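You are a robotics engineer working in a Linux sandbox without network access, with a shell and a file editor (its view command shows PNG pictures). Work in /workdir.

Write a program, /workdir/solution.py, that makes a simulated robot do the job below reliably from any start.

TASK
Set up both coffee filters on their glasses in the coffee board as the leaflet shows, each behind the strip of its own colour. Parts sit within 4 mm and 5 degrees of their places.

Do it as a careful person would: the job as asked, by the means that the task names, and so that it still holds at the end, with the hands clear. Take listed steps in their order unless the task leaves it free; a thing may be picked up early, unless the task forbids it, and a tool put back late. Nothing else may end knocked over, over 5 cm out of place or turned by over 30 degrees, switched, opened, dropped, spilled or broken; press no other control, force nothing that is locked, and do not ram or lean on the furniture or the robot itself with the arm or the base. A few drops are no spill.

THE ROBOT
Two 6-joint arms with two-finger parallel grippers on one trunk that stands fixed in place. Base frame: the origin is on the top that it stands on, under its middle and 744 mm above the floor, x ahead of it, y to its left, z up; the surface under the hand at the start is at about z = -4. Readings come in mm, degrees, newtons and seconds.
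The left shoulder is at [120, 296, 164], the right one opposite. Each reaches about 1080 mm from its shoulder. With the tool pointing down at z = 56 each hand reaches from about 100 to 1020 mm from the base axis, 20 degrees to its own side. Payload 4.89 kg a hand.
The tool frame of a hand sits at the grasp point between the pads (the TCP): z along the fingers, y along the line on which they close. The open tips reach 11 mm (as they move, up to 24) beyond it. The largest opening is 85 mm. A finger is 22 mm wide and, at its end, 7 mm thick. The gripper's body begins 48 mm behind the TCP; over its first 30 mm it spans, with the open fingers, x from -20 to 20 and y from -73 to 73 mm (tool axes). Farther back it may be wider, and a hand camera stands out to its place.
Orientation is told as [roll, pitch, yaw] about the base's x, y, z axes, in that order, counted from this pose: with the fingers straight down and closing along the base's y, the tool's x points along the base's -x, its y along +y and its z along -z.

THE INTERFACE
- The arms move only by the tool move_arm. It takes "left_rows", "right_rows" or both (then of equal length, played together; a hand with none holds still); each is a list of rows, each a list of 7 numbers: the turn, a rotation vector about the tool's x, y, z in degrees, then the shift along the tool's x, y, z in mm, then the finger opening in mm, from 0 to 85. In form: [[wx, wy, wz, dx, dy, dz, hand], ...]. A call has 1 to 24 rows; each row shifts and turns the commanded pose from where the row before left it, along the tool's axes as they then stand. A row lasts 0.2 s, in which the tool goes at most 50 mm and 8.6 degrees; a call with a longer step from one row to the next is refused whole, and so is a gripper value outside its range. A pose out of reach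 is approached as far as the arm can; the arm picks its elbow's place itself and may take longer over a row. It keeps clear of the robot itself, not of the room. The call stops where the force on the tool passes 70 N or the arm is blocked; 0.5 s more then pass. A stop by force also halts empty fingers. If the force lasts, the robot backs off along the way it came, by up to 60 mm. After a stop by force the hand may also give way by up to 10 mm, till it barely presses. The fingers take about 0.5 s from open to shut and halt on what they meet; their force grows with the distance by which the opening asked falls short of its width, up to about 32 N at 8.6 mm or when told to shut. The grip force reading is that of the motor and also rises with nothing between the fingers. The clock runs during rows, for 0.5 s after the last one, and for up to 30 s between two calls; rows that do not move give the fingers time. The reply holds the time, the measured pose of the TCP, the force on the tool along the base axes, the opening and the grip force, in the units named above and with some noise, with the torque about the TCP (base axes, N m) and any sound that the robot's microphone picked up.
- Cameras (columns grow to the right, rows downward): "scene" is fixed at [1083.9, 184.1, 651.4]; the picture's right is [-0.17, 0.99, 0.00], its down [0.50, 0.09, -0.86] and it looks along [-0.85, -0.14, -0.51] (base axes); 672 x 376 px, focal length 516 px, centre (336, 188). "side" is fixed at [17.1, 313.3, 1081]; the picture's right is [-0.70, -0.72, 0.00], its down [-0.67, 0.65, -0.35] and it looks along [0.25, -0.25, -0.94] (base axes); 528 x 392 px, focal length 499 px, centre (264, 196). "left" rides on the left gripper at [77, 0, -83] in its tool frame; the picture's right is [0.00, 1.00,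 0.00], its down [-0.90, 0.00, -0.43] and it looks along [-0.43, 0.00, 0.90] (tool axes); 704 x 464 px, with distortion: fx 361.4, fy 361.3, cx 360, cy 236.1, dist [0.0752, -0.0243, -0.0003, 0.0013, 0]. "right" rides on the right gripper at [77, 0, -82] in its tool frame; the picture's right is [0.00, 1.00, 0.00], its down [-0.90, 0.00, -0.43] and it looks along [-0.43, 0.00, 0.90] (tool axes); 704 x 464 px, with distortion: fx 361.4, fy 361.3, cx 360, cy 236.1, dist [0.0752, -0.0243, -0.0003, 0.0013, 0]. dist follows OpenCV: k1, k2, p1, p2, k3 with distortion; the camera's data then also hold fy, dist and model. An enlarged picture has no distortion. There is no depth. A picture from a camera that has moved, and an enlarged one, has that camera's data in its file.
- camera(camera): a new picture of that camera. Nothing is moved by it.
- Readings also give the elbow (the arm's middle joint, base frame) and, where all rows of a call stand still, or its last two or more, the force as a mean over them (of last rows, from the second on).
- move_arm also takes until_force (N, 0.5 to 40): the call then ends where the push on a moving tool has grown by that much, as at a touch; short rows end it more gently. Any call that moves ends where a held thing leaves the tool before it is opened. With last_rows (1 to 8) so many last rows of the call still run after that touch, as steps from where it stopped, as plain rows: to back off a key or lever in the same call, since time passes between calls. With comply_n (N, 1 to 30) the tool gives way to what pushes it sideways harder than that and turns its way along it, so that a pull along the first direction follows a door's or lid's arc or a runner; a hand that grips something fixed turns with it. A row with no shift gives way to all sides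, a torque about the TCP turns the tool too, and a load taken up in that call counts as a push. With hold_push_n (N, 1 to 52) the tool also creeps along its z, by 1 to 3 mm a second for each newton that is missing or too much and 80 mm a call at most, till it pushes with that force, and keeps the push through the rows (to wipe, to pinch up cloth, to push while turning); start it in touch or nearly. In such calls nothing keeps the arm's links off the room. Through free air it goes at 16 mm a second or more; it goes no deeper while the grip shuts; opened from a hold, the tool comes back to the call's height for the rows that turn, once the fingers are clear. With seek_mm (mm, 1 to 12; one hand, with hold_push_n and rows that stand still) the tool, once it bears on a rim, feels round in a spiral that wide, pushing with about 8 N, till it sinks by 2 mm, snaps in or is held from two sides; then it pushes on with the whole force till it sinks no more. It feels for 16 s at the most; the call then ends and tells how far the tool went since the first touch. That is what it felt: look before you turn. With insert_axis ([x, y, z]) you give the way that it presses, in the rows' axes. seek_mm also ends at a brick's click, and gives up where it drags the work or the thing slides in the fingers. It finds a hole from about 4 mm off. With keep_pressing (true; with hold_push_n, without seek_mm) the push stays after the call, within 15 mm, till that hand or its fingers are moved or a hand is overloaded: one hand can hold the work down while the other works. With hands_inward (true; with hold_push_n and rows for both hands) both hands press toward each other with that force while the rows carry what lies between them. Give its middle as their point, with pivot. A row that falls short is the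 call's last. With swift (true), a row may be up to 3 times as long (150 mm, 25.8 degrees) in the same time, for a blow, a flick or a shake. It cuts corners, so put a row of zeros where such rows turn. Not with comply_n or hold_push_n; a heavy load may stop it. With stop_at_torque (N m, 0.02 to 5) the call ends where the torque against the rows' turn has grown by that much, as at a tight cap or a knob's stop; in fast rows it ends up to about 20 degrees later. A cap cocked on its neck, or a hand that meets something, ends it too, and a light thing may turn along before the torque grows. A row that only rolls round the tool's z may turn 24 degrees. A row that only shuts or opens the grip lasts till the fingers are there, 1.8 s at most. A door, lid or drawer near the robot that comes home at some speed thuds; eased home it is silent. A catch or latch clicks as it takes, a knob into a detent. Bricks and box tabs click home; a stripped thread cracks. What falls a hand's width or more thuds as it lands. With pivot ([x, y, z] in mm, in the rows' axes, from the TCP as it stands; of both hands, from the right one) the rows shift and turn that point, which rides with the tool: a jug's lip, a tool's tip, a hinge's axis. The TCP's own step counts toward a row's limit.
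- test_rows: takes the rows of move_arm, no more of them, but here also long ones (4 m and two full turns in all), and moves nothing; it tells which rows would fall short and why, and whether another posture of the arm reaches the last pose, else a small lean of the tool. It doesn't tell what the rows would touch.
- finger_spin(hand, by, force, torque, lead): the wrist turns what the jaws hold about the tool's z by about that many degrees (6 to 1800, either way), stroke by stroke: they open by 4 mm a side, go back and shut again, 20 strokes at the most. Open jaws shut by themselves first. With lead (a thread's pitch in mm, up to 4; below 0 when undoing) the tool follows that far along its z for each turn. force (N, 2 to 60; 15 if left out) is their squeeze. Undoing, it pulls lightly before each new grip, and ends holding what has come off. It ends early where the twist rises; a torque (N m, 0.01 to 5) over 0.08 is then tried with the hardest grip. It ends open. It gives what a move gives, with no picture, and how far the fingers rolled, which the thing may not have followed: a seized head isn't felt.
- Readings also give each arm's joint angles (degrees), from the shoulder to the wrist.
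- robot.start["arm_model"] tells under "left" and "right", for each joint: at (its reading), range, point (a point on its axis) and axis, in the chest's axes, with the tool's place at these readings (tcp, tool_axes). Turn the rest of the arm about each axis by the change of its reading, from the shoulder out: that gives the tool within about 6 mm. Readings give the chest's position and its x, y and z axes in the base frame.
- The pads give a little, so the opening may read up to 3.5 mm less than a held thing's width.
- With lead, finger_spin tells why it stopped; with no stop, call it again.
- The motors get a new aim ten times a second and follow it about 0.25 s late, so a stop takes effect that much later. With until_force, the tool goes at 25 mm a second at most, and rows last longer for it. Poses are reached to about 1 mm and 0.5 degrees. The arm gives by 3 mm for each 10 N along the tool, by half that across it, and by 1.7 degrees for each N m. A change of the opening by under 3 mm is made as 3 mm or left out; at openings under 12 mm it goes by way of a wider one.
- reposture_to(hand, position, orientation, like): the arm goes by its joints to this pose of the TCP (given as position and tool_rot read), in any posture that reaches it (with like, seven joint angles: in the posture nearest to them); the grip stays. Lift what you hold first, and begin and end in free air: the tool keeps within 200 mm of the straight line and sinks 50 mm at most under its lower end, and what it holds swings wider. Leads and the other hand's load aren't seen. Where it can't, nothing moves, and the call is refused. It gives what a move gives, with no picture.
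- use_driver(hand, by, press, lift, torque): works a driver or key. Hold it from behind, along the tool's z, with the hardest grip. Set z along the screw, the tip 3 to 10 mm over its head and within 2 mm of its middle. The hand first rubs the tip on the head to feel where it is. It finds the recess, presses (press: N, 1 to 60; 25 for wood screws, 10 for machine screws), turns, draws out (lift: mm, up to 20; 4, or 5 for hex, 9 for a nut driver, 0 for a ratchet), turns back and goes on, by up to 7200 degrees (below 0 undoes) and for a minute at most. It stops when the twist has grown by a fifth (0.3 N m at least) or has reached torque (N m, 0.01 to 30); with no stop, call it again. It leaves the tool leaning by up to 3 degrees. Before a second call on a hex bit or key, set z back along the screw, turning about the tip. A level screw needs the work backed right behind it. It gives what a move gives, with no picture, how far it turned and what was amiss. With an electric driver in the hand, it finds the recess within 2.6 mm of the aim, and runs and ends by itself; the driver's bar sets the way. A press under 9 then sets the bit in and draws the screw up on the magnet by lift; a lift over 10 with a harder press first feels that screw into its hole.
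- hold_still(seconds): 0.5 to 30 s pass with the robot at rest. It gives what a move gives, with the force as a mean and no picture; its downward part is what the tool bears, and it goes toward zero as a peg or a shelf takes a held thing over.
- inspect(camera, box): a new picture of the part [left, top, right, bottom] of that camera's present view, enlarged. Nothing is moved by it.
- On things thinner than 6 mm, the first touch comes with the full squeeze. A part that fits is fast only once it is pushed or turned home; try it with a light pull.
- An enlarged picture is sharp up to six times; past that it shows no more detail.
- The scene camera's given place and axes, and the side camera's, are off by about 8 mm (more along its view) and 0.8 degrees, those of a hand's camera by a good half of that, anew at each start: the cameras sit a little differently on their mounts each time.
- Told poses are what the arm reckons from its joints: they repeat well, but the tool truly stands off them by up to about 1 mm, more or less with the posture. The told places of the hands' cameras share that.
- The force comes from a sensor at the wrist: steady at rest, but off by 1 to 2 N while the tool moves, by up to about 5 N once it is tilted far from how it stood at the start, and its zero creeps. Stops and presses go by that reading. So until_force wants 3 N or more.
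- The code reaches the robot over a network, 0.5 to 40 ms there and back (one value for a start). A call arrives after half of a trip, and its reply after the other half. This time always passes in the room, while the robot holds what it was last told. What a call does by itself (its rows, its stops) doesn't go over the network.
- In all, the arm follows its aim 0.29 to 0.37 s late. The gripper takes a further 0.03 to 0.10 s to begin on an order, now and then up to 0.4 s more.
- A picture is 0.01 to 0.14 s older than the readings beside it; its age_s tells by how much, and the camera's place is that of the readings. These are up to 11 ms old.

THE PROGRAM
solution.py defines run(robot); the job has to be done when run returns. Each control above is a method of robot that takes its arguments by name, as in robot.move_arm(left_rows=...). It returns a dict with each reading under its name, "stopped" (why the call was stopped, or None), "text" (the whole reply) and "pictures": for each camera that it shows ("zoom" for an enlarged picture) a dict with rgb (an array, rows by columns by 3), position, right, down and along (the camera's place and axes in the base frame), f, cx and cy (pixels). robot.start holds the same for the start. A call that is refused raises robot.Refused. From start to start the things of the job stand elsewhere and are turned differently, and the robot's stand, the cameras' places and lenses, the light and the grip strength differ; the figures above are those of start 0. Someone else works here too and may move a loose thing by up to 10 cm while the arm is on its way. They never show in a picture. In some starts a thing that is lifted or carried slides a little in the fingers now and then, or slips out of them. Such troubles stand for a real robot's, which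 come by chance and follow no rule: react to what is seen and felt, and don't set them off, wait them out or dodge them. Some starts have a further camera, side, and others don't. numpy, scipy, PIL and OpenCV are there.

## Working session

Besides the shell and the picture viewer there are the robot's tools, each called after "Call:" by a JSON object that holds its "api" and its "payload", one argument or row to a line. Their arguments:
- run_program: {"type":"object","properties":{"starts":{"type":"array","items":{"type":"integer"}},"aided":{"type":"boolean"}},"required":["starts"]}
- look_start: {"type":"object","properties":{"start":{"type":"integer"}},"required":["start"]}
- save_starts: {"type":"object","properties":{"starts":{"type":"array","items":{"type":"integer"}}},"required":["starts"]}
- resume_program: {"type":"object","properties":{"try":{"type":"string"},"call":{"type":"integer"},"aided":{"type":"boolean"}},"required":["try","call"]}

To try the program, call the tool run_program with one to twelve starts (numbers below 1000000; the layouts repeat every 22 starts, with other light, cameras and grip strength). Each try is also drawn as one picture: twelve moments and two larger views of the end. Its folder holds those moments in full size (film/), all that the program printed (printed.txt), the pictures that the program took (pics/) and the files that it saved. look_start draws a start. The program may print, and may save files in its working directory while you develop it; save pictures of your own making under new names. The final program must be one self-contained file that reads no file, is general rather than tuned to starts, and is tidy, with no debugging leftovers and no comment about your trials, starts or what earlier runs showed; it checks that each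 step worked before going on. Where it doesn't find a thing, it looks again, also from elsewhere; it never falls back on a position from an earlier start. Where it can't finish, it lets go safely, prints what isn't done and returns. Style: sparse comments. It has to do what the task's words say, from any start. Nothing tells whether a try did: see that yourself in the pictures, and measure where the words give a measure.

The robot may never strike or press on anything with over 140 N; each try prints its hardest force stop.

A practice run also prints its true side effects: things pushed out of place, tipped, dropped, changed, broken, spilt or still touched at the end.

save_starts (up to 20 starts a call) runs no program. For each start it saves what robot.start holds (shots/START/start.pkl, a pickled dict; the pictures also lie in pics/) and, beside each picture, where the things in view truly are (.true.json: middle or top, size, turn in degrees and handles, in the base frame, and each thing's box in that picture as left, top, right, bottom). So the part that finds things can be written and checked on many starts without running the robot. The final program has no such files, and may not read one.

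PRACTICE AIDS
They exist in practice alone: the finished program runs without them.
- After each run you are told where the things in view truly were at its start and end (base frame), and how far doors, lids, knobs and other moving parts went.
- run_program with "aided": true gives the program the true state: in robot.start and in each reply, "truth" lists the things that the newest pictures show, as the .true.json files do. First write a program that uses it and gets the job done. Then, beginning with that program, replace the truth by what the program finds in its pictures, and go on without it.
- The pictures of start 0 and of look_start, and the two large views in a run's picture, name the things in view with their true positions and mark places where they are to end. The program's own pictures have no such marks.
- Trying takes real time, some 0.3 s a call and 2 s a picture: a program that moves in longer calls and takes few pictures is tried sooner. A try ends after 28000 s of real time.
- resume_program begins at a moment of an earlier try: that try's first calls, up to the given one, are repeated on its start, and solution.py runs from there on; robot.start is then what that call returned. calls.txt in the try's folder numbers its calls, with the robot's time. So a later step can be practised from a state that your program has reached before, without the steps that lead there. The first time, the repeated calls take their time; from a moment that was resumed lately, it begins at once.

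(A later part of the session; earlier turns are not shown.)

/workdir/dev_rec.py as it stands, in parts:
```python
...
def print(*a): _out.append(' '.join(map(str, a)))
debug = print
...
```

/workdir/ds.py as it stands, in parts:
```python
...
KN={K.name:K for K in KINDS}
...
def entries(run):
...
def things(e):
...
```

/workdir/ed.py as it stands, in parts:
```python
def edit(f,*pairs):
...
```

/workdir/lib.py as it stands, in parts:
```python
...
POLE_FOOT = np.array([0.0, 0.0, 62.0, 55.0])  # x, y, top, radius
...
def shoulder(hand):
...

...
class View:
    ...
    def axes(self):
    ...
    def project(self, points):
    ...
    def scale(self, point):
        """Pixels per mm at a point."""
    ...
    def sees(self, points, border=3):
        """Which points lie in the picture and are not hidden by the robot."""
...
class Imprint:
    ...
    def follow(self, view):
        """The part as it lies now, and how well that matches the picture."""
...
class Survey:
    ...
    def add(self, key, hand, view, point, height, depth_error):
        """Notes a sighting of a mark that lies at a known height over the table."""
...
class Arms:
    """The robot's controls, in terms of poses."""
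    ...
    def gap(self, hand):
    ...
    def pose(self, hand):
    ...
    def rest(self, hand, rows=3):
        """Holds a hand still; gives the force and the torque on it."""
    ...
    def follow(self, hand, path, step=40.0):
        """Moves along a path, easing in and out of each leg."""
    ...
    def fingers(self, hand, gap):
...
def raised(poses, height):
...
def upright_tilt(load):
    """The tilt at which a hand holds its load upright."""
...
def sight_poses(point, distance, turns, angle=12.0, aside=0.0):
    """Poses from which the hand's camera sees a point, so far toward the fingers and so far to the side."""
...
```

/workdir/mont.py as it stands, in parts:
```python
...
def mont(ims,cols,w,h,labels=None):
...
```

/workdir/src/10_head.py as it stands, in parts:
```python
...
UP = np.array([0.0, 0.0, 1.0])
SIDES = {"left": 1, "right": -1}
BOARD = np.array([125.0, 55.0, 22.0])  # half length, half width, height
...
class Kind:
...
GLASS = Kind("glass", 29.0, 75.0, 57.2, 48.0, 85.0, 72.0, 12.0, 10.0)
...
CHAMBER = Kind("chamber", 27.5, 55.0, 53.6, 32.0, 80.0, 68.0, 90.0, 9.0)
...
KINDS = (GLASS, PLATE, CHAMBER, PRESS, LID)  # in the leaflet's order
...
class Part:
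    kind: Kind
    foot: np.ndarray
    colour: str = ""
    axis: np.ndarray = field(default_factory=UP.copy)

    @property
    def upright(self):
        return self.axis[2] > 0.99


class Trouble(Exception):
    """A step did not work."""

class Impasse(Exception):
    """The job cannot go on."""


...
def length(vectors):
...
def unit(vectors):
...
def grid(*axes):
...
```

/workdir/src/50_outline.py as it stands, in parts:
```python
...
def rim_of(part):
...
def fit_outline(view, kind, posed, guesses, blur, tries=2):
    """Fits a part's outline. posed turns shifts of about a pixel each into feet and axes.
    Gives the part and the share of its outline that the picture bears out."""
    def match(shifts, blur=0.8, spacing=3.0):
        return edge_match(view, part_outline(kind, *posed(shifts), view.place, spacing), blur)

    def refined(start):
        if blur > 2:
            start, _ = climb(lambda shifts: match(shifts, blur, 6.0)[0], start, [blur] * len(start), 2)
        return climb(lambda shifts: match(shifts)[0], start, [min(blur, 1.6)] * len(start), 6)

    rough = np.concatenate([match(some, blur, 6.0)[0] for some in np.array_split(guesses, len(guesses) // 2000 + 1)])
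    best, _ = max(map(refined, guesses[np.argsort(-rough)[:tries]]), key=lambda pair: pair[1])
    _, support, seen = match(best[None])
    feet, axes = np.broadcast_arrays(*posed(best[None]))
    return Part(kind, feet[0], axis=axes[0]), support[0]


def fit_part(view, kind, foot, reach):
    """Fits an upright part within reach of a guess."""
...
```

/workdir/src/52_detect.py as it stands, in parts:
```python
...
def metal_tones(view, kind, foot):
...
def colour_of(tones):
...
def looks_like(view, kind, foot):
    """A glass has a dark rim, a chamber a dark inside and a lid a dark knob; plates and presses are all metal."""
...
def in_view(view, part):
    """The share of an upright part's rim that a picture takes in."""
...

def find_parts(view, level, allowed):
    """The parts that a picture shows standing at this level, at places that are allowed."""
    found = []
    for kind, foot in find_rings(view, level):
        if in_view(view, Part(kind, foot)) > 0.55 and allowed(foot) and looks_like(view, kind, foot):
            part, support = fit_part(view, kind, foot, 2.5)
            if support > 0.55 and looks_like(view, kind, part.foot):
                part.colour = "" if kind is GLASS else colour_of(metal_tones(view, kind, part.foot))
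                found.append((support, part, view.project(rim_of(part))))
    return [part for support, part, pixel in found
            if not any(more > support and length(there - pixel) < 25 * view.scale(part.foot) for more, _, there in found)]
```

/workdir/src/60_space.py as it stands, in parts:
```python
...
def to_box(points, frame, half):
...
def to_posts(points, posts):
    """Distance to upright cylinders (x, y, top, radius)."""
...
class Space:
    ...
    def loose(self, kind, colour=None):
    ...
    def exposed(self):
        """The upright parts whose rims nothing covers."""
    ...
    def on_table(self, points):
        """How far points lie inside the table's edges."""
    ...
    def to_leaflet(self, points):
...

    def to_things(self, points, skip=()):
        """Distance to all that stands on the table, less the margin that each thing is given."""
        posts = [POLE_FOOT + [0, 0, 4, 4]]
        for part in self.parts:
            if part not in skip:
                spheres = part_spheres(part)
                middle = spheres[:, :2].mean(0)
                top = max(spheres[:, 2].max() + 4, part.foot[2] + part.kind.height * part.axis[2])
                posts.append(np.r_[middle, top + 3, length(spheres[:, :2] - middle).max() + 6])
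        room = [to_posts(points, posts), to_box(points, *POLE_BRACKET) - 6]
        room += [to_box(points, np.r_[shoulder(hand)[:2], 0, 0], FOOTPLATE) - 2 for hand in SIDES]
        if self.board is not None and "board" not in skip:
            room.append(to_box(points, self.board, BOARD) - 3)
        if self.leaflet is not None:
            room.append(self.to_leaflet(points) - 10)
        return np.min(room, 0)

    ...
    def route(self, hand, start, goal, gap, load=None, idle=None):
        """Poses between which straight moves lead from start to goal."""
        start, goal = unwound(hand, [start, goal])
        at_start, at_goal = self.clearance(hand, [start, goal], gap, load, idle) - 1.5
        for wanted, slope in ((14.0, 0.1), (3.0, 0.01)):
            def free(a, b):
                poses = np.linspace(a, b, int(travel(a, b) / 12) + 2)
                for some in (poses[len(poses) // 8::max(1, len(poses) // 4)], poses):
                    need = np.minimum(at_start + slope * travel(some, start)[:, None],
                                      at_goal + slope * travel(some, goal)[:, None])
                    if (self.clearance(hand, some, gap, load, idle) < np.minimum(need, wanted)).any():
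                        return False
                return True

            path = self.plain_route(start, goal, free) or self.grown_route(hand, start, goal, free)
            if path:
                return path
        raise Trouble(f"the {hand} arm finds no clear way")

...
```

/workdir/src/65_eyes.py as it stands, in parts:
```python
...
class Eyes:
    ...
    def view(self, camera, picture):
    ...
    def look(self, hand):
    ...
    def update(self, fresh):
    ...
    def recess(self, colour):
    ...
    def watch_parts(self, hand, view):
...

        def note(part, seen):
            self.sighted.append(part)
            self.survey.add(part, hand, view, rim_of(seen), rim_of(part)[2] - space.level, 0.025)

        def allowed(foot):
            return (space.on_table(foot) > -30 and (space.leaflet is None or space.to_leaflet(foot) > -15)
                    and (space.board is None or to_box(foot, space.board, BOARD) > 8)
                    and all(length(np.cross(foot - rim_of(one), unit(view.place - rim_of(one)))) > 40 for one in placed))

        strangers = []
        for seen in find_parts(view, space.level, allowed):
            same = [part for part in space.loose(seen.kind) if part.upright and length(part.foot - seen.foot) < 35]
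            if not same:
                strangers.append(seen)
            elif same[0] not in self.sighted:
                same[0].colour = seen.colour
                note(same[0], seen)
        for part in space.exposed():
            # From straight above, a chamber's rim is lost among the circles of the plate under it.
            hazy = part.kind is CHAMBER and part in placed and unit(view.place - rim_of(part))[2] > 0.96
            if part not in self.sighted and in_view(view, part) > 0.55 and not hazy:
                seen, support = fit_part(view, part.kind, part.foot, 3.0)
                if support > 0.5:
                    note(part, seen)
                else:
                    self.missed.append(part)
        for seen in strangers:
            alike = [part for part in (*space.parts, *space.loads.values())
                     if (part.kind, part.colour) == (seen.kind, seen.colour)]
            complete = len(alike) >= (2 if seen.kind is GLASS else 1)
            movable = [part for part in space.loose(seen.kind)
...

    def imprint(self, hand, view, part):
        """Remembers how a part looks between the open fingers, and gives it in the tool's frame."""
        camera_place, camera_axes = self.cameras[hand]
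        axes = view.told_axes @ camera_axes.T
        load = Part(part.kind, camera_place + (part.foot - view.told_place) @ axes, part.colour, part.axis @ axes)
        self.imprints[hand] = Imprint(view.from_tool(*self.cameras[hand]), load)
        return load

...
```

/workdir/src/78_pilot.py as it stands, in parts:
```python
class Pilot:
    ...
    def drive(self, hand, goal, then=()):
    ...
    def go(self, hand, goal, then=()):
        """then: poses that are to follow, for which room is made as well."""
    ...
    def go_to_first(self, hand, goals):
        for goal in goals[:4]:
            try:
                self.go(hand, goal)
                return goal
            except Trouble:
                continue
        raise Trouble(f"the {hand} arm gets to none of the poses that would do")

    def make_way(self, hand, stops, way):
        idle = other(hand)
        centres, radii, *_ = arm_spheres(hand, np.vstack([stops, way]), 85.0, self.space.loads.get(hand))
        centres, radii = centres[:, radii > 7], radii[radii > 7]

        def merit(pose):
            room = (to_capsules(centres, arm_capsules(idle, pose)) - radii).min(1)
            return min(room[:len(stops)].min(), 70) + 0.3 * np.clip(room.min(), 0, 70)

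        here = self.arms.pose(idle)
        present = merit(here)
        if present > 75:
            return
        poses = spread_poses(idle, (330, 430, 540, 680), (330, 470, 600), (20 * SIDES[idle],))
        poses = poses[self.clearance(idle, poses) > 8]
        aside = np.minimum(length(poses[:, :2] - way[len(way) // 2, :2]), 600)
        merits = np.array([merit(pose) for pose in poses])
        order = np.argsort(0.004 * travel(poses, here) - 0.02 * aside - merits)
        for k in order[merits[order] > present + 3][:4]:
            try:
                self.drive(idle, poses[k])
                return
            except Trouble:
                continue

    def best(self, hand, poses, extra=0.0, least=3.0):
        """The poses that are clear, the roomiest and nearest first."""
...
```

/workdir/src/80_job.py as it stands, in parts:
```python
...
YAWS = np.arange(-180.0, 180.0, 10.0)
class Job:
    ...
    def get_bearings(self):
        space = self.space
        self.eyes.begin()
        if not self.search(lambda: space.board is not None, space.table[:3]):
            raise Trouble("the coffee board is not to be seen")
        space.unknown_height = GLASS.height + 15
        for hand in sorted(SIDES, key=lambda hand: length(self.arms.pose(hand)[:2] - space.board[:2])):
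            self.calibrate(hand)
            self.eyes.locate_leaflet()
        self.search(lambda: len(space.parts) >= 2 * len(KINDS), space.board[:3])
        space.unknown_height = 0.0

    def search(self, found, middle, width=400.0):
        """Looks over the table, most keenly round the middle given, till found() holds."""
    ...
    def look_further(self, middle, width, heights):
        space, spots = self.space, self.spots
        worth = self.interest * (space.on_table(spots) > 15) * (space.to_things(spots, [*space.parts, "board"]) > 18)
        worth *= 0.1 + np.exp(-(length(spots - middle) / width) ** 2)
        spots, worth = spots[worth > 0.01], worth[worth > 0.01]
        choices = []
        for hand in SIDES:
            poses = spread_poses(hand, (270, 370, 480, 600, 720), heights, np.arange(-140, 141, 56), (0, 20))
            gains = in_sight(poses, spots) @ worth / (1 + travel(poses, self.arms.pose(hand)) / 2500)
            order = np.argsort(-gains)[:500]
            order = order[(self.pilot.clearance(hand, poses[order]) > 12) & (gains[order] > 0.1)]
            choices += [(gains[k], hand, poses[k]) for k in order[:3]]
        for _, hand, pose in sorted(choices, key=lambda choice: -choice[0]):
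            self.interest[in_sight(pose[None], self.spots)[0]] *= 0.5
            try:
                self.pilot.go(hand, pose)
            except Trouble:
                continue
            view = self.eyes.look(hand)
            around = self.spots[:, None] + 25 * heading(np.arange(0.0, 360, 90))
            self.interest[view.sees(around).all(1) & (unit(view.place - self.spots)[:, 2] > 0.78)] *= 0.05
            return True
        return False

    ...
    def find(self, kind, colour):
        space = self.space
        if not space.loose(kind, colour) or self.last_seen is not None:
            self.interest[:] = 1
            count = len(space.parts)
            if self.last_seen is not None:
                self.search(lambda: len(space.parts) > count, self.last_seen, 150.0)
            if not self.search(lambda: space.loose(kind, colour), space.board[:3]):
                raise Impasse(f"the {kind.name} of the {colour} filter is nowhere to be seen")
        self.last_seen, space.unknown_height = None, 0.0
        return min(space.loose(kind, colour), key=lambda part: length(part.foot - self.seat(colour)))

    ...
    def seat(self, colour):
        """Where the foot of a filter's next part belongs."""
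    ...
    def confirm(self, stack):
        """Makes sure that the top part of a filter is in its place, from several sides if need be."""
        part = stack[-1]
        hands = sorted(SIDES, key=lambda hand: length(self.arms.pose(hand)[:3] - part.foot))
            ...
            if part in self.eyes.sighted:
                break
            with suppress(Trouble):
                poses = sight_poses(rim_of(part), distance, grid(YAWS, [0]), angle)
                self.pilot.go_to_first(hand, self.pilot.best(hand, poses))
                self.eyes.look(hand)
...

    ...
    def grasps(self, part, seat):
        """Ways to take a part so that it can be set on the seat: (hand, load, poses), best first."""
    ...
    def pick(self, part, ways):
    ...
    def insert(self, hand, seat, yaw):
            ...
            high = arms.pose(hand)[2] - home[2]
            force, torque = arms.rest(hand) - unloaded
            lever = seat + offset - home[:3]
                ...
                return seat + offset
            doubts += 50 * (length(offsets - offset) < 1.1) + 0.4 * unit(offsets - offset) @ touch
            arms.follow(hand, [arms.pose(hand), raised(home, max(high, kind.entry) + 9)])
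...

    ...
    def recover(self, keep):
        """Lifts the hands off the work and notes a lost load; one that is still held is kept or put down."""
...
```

```bash
cd /workdir && export OMP_NUM_THREADS=1; python - <<'E'
from ed import edit
edit('src/10_head.py',('''class Impasse''','''class NoWay(Trouble):
    """An arm cannot get somewhere; it has not moved."""


class Impasse'''))
edit('src/60_space.py',('raise Trouble(f"the {hand} arm finds','raise NoWay(f"the {hand} arm finds'))
edit('src/78_pilot.py',('Trouble','NoWay'),
('''            try:
                self.go(hand, goal)
                return goal
            except NoWay:
                continue
''','''            with suppress(NoWay):
                self.go(hand, goal)
                return goal
'''),('''            try:
                self.drive(idle, poses[k])
                return
            except NoWay:
                continue
''','''            with suppress(NoWay):
                self.drive(idle, poses[k])
                return
'''))
edit('src/80_job.py',('''            except Trouble:
                continue''','''            except NoWay:
                continue'''),
("with suppress(Trouble):\n                poses = sight","with suppress(NoWay):\n                poses = sight"),
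("with suppress(Trouble):\n                arms.fingers(hand, kind.opening)","with suppress(NoWay):\n                arms.fingers(hand, kind.opening)"),
("self.search(lambda: len(space.parts) >= 2 * len(KINDS), space.board[:3])",
 "self.search(lambda: all(len(space.loose(kind, colour)) > (kind is GLASS)\n                                for kind in KINDS for colour in space.stacks), space.board[:3])"),
("key=lambda part: length(part.foot - self.seat(colour)))","key=lambda part: length(part.foot - self.seat(colour)) - 1e3 * part.support)"),
(("            force, torque = arms.rest(hand) - unloaded","            doubts += 50"),'''            debug("  insert", hand, home[3:].round(), offset[:2], round(high, 1))
            if high < min(0.45 * kind.entry, 4):
                return seat + offset
            arms.follow(hand, [arms.pose(hand), raised(home, high - 1.8)])
            force, torque = arms.rest(hand) - unloaded
            touch = np.cross(UP, 1000 * torque - np.cross(seat + offset - home[:3], force)) / max(force[2], 3.0)
            debug("  blocked", force.round(1), touch[:2].round())
'''))
edit('src/10_head.py',("UP.copy)\n","UP.copy)\n    support: float = 0.0  # the share of its outline that a picture bore out\n"))
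edit('src/50_outline.py',("    return Part(kind, feet[0], axis=axes[0]), support[0]","    return Part(kind, feet[0], axis=axes[0], support=match(best[None])[1][0])"),("    _, support, seen = match(best[None])\n    feet","    feet"),
('''"""Fits a part's outline. posed turns shifts of about a pixel each into feet and axes.
    Gives the part and the share of its outline that the picture bears out."""''','''"""Fits a part's outline; posed turns shifts of about a pixel each into feet and axes."""'''))
edit('src/52_detect.py',(("            part, support = fit_part",None),'''            part = fit_part(view, kind, foot, 2.5)
            if part.support > 0.55 and looks_like(view, kind, part.foot):
                part.colour = "" if kind is GLASS else colour_of(metal_tones(view, kind, part.foot))
                found.append(part)
    return [part for part in found if not any(one.support > part.support and overlap(view, one, part) for one in found)]
'''),("def find_parts",'''def overlap(view, one, another):
    apart = length(np.cross(rim_of(another) - rim_of(one), unit(view.place - rim_of(one))))
    return apart < 0.6 * (one.kind.radius + another.kind.radius)


def find_parts'''),("and allowed(foot) and","and allowed(Part(kind, foot)) and"))
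edit('src/65_eyes.py',(("        def note(","    def imprint"),'''        def note(part, seen):
            part.support = max(part.support, seen.support)
            self.sighted.append(part)
            self.survey.add(part, hand, view, rim_of(seen), rim_of(part)[2] - space.level, 0.025)

        def allowed(part):
            return space.has_room_for(part.foot) and not any(overlap(view, one, part) for one in placed)

        strangers = []
        for seen in find_parts(view, space.level, allowed):
            same = [part for part in space.loose(seen.kind) if part.upright and length(part.foot - seen.foot) < 40]
            if not same:
                same.append(Part(seen.kind, np.r_[seen.foot[:2], space.level]))
                strangers += same
            same[0].colour = seen.colour
            note(same[0], seen)
        for part in space.exposed():
            # From straight above, a chamber's rim is lost among the circles of the plate under it.
            hazy = part.kind is CHAMBER and part in placed and unit(view.place - rim_of(part))[2] > 0.96
            if part not in self.sighted and in_view(view, part) > 0.55 and not hazy:
                seen = fit_part(view, part.kind, part.foot, 3.0)
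                if seen.support > 0.5:
                    note(part, seen)
                else:
                    self.missed.append(part)
        moved = [part for new in strangers for part in space.loose(new.kind, new.colour)
                 if part in self.missed and length(part.foot - new.foot) < 130]
        space.parts[:] = [part for part in space.parts if part not in moved] + strangers

'''))
edit('src/60_space.py',("    def to_things",'''    def has_room_for(self, spots):
        """Whether a part could stand on the table at these spots, the other parts left aside."""
        posts = [POLE_FOOT] + [np.r_[shoulder(hand), 76] for hand in SIDES]
        free = (self.on_table(spots) > -30) & (to_posts(spots, posts) > 5)
        if self.board is not None:
            free &= (to_box(spots, self.board, BOARD) > 8) & (self.to_leaflet(spots + 30 * UP) > -10)
        return free

    def to_things'''))
E
cat > dev_drop.py <<'E'


DROP = dict(armed=False, rng=None)
_play = Arms.play
def play(self, hand, rows, **o):
    if DROP['armed'] and not o and length(np.array(rows)[:, 3:6]).sum() > 5:
        k = DROP['rows']; DROP['rows'] -= len(rows)
        if k < len(rows):
            DROP['armed'] = False
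            rows = [list(r) for r in rows[:k + 2]]
            for r in rows[k:]: r[6] = min(85.0, self.gap(hand) + 8)
            with suppress(Trouble): _play(self, hand, rows)
            debug('  DROP at', self.pose(hand).round())
            raise Trouble('it slipped out of the fingers')
    return _play(self, hand, rows, **o)
Arms.play = play
E
cat > dev_dropx.py <<'E'


def job_run(self):
    self.get_bearings(); sp = self.space; rng = np.random.default_rng(int(abs(sp.board[0]) * 1000)); rb = self.arms.robot
    for kind, colour in list(itertools.product(KINDS[::-1], sp.stacks)) * 2:
        if not sp.loose(kind, colour): continue
        self.tried = []; rb.tag = f'{colour} {kind.name}'
        try:
            part = sp.loose(kind, colour)[0]; seat = np.r_[self.eyes.recess(colour), sp.level + kind.seat]
            hand = self.pick(part, self.grasps(part, seat))
            DROP.update(armed=True, rows=int(rng.integers(0, 8)))
            self.pilot.go_to_first(hand, self.pilot.best(hand, sight_poses(seat, 215, grid(YAWS, [upright_tilt(sp.loads[hand])]), 5)))
            DROP['armed'] = False; self.recover(False); continue
        except Trouble as t:
            self.recover(False)
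            if 'slipped' not in str(t): print(t); continue
        here = self.arms.pose(hand)[:3]; T = {}
        for cam in ('scene', hand):
            T.update({(t['name'], tuple(t['centre'])): t for t in rb.camera(camera=cam)['truth']})
        T = [t for t in T.values() if kind.name in t['name'] and (kind is GLASS or colour in t['name'])]
        if not T: print('RESULT', kind.name, 'unseen'); continue
        t = min(T, key=lambda t: length(t['centre'] - here))
        print('RESULT', kind.name, 'from', round(here[2]), 'moved', round(length((t['centre'] - here)[:2])), 'tilt', t['tilt'], 'z', round(t['foot_top_z'][0] - sp.level))
        rb.tag += ' fallen'
        for d, a in ((300, 12), (380, 25), (220, 25))[:3 if t['tilt'] else 1]:
            with suppress(NoWay):
                self.pilot.go_to_first(hand, self.pilot.best(hand, sight_poses(np.array(t['centre']), d, grid(YAWS, [0]), a), 30 * rng.random(36))); self.eyes.look(hand)
        self.last_seen, sp.unknown_height = None, 0.0
        if t['tilt'] or t['foot_top_z'][0] > sp.level + 5: sp.parts.append(Part(Kind('x', 42., t['foot_top_z'][1] - sp.level, 0, 0, 0, 0, 0, 0), np.r_[t['centre'][:2], sp.level], axis=unit(np.array([.2, 0, 1]))))
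Job.run = job_run
E
./build.sh dev_rec.py dev_drop.py dev_dropx.py; python -c "import solution"; python r2.py runs/013_start66
```

```text
[354.2 -41.2   0.    6. ] [402. 612.] [(array([-0.1,  1. ,  0. ]), np.float64(534.0))] [292.3 -54.1  -4.1 -83.9] [485.8  78.1  -4.1 -97.8] [('plate', 'gold', array([211.4, 178. ,  -4.1])), ('plate', 'silver', array([ 241.8, -385.3,   -4.1]))] [array([375.2, 329.2, 329.4,   4. ,  -0.1]), array([ 298.8, -118.6,  126.8,  -70. ,    0.3])]
left [ 241.8 -385.3   13.   -30.     0. ] [[ 40.5 170.5 258.8 104.1 487.9]
 [ 51.1 356.1  77.7 -81.7 168.9]]
left [ 242.4 -385.7   13.7  -30.    10. ] [[ 40.5 170.5 258.8 104.1 487.9]
 [ 52.2 415.   77.3 -99.4  70.5]]
left [ 242.2 -384.7   13.7 -120.   -10. ] [[  40.5  170.5  258.8  104.1  487.9]
 [  52.6  344.1   77.3 -105.4  268.3]]
left [ 242.3 -383.9   14.9   70.    20. ] [[ 40.5 170.5 258.8 104.1 487.9]
 [ 53.8 318.6  77.6 -86.9 266.4]]
left [ 242.3 -383.9   14.9 -110.   -20. ] [[ 40.5 170.5 258.8 104.1 487.9]
 [ 53.8 318.6  77.6 -86.9 392.3]]
left [ 242.2 -383.1   15.7   80.    30. ] [[ 40.5 170.5 258.8 104.1 487.9]
 [ 54.4 316.4  77.7 -84.9 166.3]]
right [ 243.  -384.3   14.9   40.    20. ] [[559.2 298.3  94.4 106.1 524.1]
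 [665.5 381.4  76.3  39.8 235.3]]
right [ 244.  -385.7   15.7  -10.    30. ] [[559.2 298.3  94.4 106.1 524.1]
 [666.9 441.1  77.2  41.7 363.2]]
right [ 243.  -384.3   14.9 -140.   -20. ] [[559.2 298.3  94.4 106.1 524.1]
 [665.5 381.4  76.3  39.8 235.3]]
[ 51.1 356.1  34.1  22.9 223.8]
[ 558.6  335.3   34.1  -44.5 -182.8]
```

Call:
{"api": "run_program", "payload": {
  "starts": [66,68,70,73,75],
  "aided": true
}}

```text
start 66: the program ran to its end; ended at 533 s after 394 calls; force stops 0; side effects: none; picture: runs/014_start66/film.png
truly, at the start (base frame, mm): coffee glass middle [368.0, 145.0, 33.0], turned -76.0 degrees; silver filter plate middle [242.0, -385.0, 6.0], turned -151.0 degrees; silver filter chamber middle [356.0, 295.0, 23.0], turned 79.0 degrees; silver filter press middle [138.0, -85.0, 12.0], turned -169.0 degrees; silver filter lid middle [220.0, 442.0, 9.0], turned 133.0 degrees; coffee glass middle [383.0, -256.0, 33.0], turned -69.0 degrees; gold filter plate middle [211.0, 177.0, 6.0], turned -83.0 degrees; gold filter chamber middle [483.0, -300.0, 23.0], turned 77.0 degrees; gold filter press middle [102.0, 179.0, 12.0], turned 83.0 degrees; gold filter lid middle [224.0, -287.0, 9.0], turned 101.0 degrees; coffee filter leaflet middle [587.0, 64.0, 128.0], turned -98.0 degrees; coffee board middle [292.0, -54.0, 7.0], turned -84.0 degrees
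truly, at the end (base frame, mm): coffee glass middle [368.0, 141.0, 33.0], turned -75.0 degrees; silver filter plate middle [265.0, -313.0, 6.0], turned -177.0 degrees; silver filter chamber middle [301.0, 279.0, 23.0], turned 82.0 degrees; silver filter press middle [202.0, -88.0, 12.0], turned 156.0 degrees; silver filter lid middle [259.0, 420.0, 9.0], turned 146.0 degrees; coffee glass middle [366.0, -234.0, 33.0], turned -47.0 degrees; gold filter plate middle [254.0, 48.0, 28.0], turned -76.0 degrees; gold filter chamber middle [548.0, -280.0, 23.0], turned 79.0 degrees; gold filter press middle [105.0, 171.0, 12.0], turned 84.0 degrees; gold filter lid middle [224.0, -255.0, 9.0], turned 66.0 degrees

start 68: the program ran to its end; ended at 548 s after 462 calls; force stops 0; side effects: none; picture: runs/014_start68/film.png
truly, at the start (base frame, mm): coffee glass middle [281.0, 137.0, 31.0], turned -57.0 degrees; silver filter plate middle [451.0, -212.0, 4.0], turned 68.0 degrees; silver filter chamber middle [377.0, 170.0, 21.0], turned -24.0 degrees; silver filter press middle [389.0, -453.0, 9.0], turned 38.0 degrees; silver filter lid middle [236.0, 422.0, 7.0], turned 80.0 degrees; coffee glass middle [276.0, -275.0, 31.0], turned 13.0 degrees; gold filter plate middle [148.0, 150.0, 4.0], turned -66.0 degrees; gold filter chamber middle [442.0, -89.0, 21.0], turned 40.0 degrees; gold filter press middle [274.0, 302.0, 9.0], turned 128.0 degrees; gold filter lid middle [371.0, -349.0, 7.0], turned 97.0 degrees; coffee filter leaflet middle [628.0, 18.0, 126.0], turned -85.0 degrees; coffee board middle [297.0, -56.0, 4.0], turned -81.0 degrees
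truly, at the end (base frame, mm): coffee glass middle [294.0, 115.0, 31.0], turned -57.0 degrees; silver filter plate middle [510.0, -214.0, 4.0], turned 78.0 degrees; silver filter chamber middle [355.0, 156.0, 21.0], turned -25.0 degrees; silver filter press middle [387.0, -431.0, 9.0], turned 38.0 degrees; silver filter lid middle [220.0, 310.0, 7.0], turned 79.0 degrees; coffee glass middle [281.0, -258.0, 31.0], turned -72.0 degrees; gold filter plate middle [248.0, 27.0, 26.0], turned -31.0 degrees; gold filter chamber middle [434.0, -111.0, 21.0], turned 40.0 degrees; gold filter press middle [317.0, 322.0, 9.0], turned 135.0 degrees; gold filter lid middle [362.0, -315.0, 7.0], turned 85.0 degrees; coffee filter leaflet middle [628.0, 18.0, 126.0], turned -85.0 degrees; coffee board middle [297.0, -56.0, 4.0], turned -81.0 degrees

start 70: the program ran to its end; ended at 479 s after 376 calls; force stops 0; side effects: none; picture: runs/014_start70/film.png
truly, at the start (base frame, mm): coffee glass middle [364.0, 183.0, 37.0], turned -118.0 degrees; silver filter plate middle [187.0, -279.0, 10.0], turned 150.0 degrees; silver filter chamber middle [407.0, -50.0, 27.0], turned -172.0 degrees; silver filter press middle [97.0, -78.0, 15.0], turned -36.0 degrees; silver filter lid middle [222.0, 396.0, 13.0], turned 36.0 degrees; coffee glass middle [443.0, -162.0, 37.0], turned 99.0 degrees; gold filter plate middle [25.0, 240.0, 10.0], turned 16.0 degrees; gold filter chamber middle [421.0, -312.0, 27.0], turned -2.0 degrees; gold filter press middle [89.0, 145.0, 15.0], turned 4.0 degrees; gold filter lid middle [382.0, -428.0, 13.0], turned 32.0 degrees; coffee filter leaflet middle [573.0, 98.0, 132.0], turned -85.0 degrees; coffee board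 middle [254.0, -3.0, 10.0], turned -84.0 degrees
truly, at the end (base frame, mm): coffee glass middle [342.0, 152.0, 37.0], turned -116.0 degrees; silver filter plate middle [184.0, -223.0, 10.0], turned 114.0 degrees; silver filter chamber middle [365.0, 29.0, 26.0], turned 129.0 degrees; silver filter press middle [109.0, -90.0, 15.0], turned -89.0 degrees; silver filter lid middle [250.0, 308.0, 13.0], turned 74.0 degrees; coffee glass middle [419.0, -93.0, 26.0], turned 97.0 degrees; gold filter plate middle [61.0, 210.0, 10.0], turned 17.0 degrees; gold filter chamber middle [351.0, -320.0, 26.0], turned -12.0 degrees; gold filter press middle [174.0, 28.0, 13.0], turned -46.0 degrees; gold filter lid middle [452.0, -479.0, 13.0], turned 47.0 degrees

start 73: the program ran to its end; ended at 810 s after 515 calls; force stops 0; side effects: none; picture: runs/014_start73/film.png
truly, at the start (base frame, mm): coffee glass middle [294.0, 152.0, 29.0], turned -115.0 degrees; silver filter plate middle [186.0, -297.0, 2.0], turned -11.0 degrees; silver filter chamber middle [457.0, 238.0, 19.0], turned 126.0 degrees; silver filter press middle [129.0, -81.0, 7.0], turned -13.0 degrees; silver filter lid middle [99.0, 26.0, 5.0], turned 161.0 degrees; coffee glass middle [317.0, -235.0, 29.0], turned -105.0 degrees; gold filter plate middle [298.0, 308.0, 2.0], turned 155.0 degrees; gold filter chamber middle [318.0, -500.0, 19.0], turned -94.0 degrees; gold filter press middle [174.0, 213.0, 7.0], turned 26.0 degrees; gold filter lid middle [158.0, -203.0, 5.0], turned -90.0 degrees; coffee filter leaflet middle [531.0, -79.0, 124.0], turned -79.0 degrees; coffee board middle [277.0, -41.0, 2.0], turned -93.0 degrees
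truly, at the end (base frame, mm): coffee glass middle [323.0, 67.0, 51.0], turned -79.0 degrees; silver filter plate middle [219.0, -189.0, 7.0], turned -1.0 degrees; silver filter chamber middle [597.0, 269.0, 18.0], turned 107.0 degrees; silver filter press middle [193.0, -17.0, 7.0], turned 42.0 degrees; silver filter lid middle [183.0, 60.0, 7.0], turned -40.0 degrees; coffee glass middle [396.0, -174.0, 18.0], turned -95.0 degrees; gold filter plate middle [307.0, 309.0, 2.0], turned 161.0 degrees; gold filter chamber middle [231.0, -383.0, 18.0], turned -72.0 degrees; gold filter press middle [194.0, 167.0, 7.0], turned 44.0 degrees; gold filter lid middle [160.0, -93.0, 5.0], turned -89.0 degrees; coffee filter leaflet middle [531.0, -78.0, 124.0], turned -79.0 degrees; coffee board middle [277.0, -41.0, 2.0], turned -93.0 degrees

start 75: the program ran to its end; ended at 716 s after 483 calls; force stops 0; side effects: none; picture: runs/014_start75/film.png
truly, at the start (base frame, mm): coffee glass middle [241.0, 176.0, 37.0], turned -139.0 degrees; silver filter plate middle [-106.0, -249.0, 10.0], turned -151.0 degrees; silver filter chamber middle [277.0, 420.0, 27.0], turned -50.0 degrees; silver filter press middle [67.0, -266.0, 15.0], turned 175.0 degrees; silver filter lid middle [373.0, 318.0, 13.0], turned 168.0 degrees; coffee glass middle [270.0, -254.0, 37.0], turned 173.0 degrees; gold filter plate middle [334.0, 12.0, 10.0], turned -28.0 degrees; gold filter chamber middle [182.0, -321.0, 27.0], turned -177.0 degrees; gold filter press middle [90.0, 283.0, 15.0], turned 96.0 degrees; gold filter lid middle [186.0, -221.0, 13.0], turned 151.0 degrees; coffee filter leaflet middle [535.0, -116.0, 132.0], turned -103.0 degrees; coffee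 board middle [187.0, -33.0, 10.0], turned -102.0 degrees
truly, at the end (base frame, mm): coffee glass middle [252.0, 171.0, 26.0], turned -48.0 degrees; silver filter plate middle [53.0, -204.0, 10.0], turned -155.0 degrees; silver filter chamber middle [210.0, 244.0, 26.0], turned 4.0 degrees; silver filter press middle [102.0, -195.0, 15.0], turned 160.0 degrees; silver filter lid middle [332.0, 244.0, 13.0], turned -155.0 degrees; coffee glass middle [319.0, -163.0, 26.0], turned 76.0 degrees; gold filter plate middle [333.0, -31.0, 10.0], turned 10.0 degrees; gold filter chamber middle [217.0, -288.0, 27.0], turned -142.0 degrees; gold filter press middle [153.0, 182.0, 15.0], turned 131.0 degrees; gold filter lid middle [192.0, -223.0, 13.0], turned 145.0 degrees; coffee filter leaflet middle [535.0, -116.0, 132.0], turned -103.0 degrees; coffee board middle [187.0, -33.0, 10.0], turned -102.0 degrees
```

```bash
cd /workdir && for k in glass chamber plate press lid; do echo "$k: $(grep -h "RESULT $k" runs/014*/out.txt | sort -k4 -n | awk '{printf "%s/%s/%s%s ", $4,$6,$8, ($10>3?"^"$10:"")}')"; done; grep -h -v -e RESULT -e DROP -e 'left the tool' runs/014*/out.txt | cut -c1-200 | sort | uniq -c; cat > f1.py <<'E'
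from ds import *
def cases():
    for run in sorted(glob.glob('runs/014*')):
        E,M=entries(run)
        for e in E:
            if e['cam'] in SIDES and 'fallen' in e['tag'] and 'look' in e['where']:
                v=view(e); k=KN[e['tag'].split()[1]]
                for kk,c,f,t in things(e):
                    if kk is k and t['tilt'] and v.sees(np.array(t['centre']),40) and abs(v.project(t['centre'])[0]-360)<40: yield e,v,k,t
if __name__=='__main__':
    ims=[];lab=[]
    for e,v,k,t in cases():
        c=np.array(t['centre']); r=int(v.scale(c)*62); ims.append(cv2.getRectSubPix(v.rgb[:,:,::-1].copy(),(2*r,2*r),tuple(v.project(c)))); lab.append(f"{k.name} {t['tilt']}")
    o=np.argsort([l.split()[0] for l in lab],kind='stable'); cv2.imwrite('v/a.png',mont([ims[i] for i in o],12,160,160,[lab[i] for i in o]))
E
python f1.py
```

```text
glass: 115/40/0 124/37/0 129/100/87 133/54/0 133/6/0^23 134/84/87 137/3/0 137/8/0 140/17/0 143/103/87 143/124/87 146/25/0 149/24/0 154/49/0 156/42/0 161/38/0 
chamber: 140/103/88 141/23/0 145/32/0 147/44/0 154/86/88 156/69/88 160/26/0 160/36/0 174/80/0 189/67/0 205/119/88 212/148/88 215/67/0 221/69/88 
plate: 109/49/16 110/60/0 116/8/0 122/17/0 124/17/0 124/22/0 131/5/0 135/38/0 141/56/0 149/52/1 154/48/0 158/33/0^21 161/48/0^22 200/0/0 203/81/0 
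press: 122/2/0 123/1/0 125/30/0 128/25/0 140/36/0 142/46/0 143/25/0 146/42/0 149/60/0 150/44/0 151/47/0 152/42/0 155/33/0 158/52/0 161/30/0 169/37/121 206/52/0 226/47/0 
lid: 118/2/0 120/3/0 125/18/0 129/53/0 132/27/0 139/36/0 142/78/0 144/14/0 144/46/0 145/42/0 147/45/0 149/56/0 151/30/0 153/44/0 166/52/0 168/59/0 186/45/138 270/91/0 
      1   # 120 move_arm ['heard: thud']
      2   # 147 move_arm ['heard: thud']
      1   # 163 move_arm ['heard: thud']
      1   # 204 move_arm ['heard: thud']
      1   # 248 move_arm ['heard: thud']
      1   # 293 move_arm ['heard: thud']
      1   # 318 move_arm ['heard: thud']
      1   # 329 move_arm ['heard: thud']
      1   # 391 test_rows ['left hand would fall short: row 21, 22, 23, 24 (row 21: the arm would meet the other arm; short by 3.0 mm and 5.0 degrees; no clear posture reaches the last pose from here; it does
      1   # 392 test_rows ['left hand would fall short: row 21, 22, 23, 24 (row 21: the arm would meet the other arm; short by 3.0 mm and 5.0 degrees; no clear posture reaches the last pose from here; it does
      1   # 393 test_rows ['left hand would fall short: row 21, 22, 23, 24 (row 21: the arm would meet the other arm; short by 2.0 mm and 4.0 degrees; no clear posture reaches the last pose from here; it does
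      1   # 404 move_arm ['heard: thud']
      1   # 452 move_arm ['heard: thud']
      1   # 97 move_arm ['heard: thud']
      2 it is not between the fingers
      2 it is not where it was
      9 neither hand gets at it
      1 real 380 cpu 39
      1 real 406 cpu 43
      1 real 441 cpu 45
      1 real 669 cpu 173
      1 real 722 cpu 195
```

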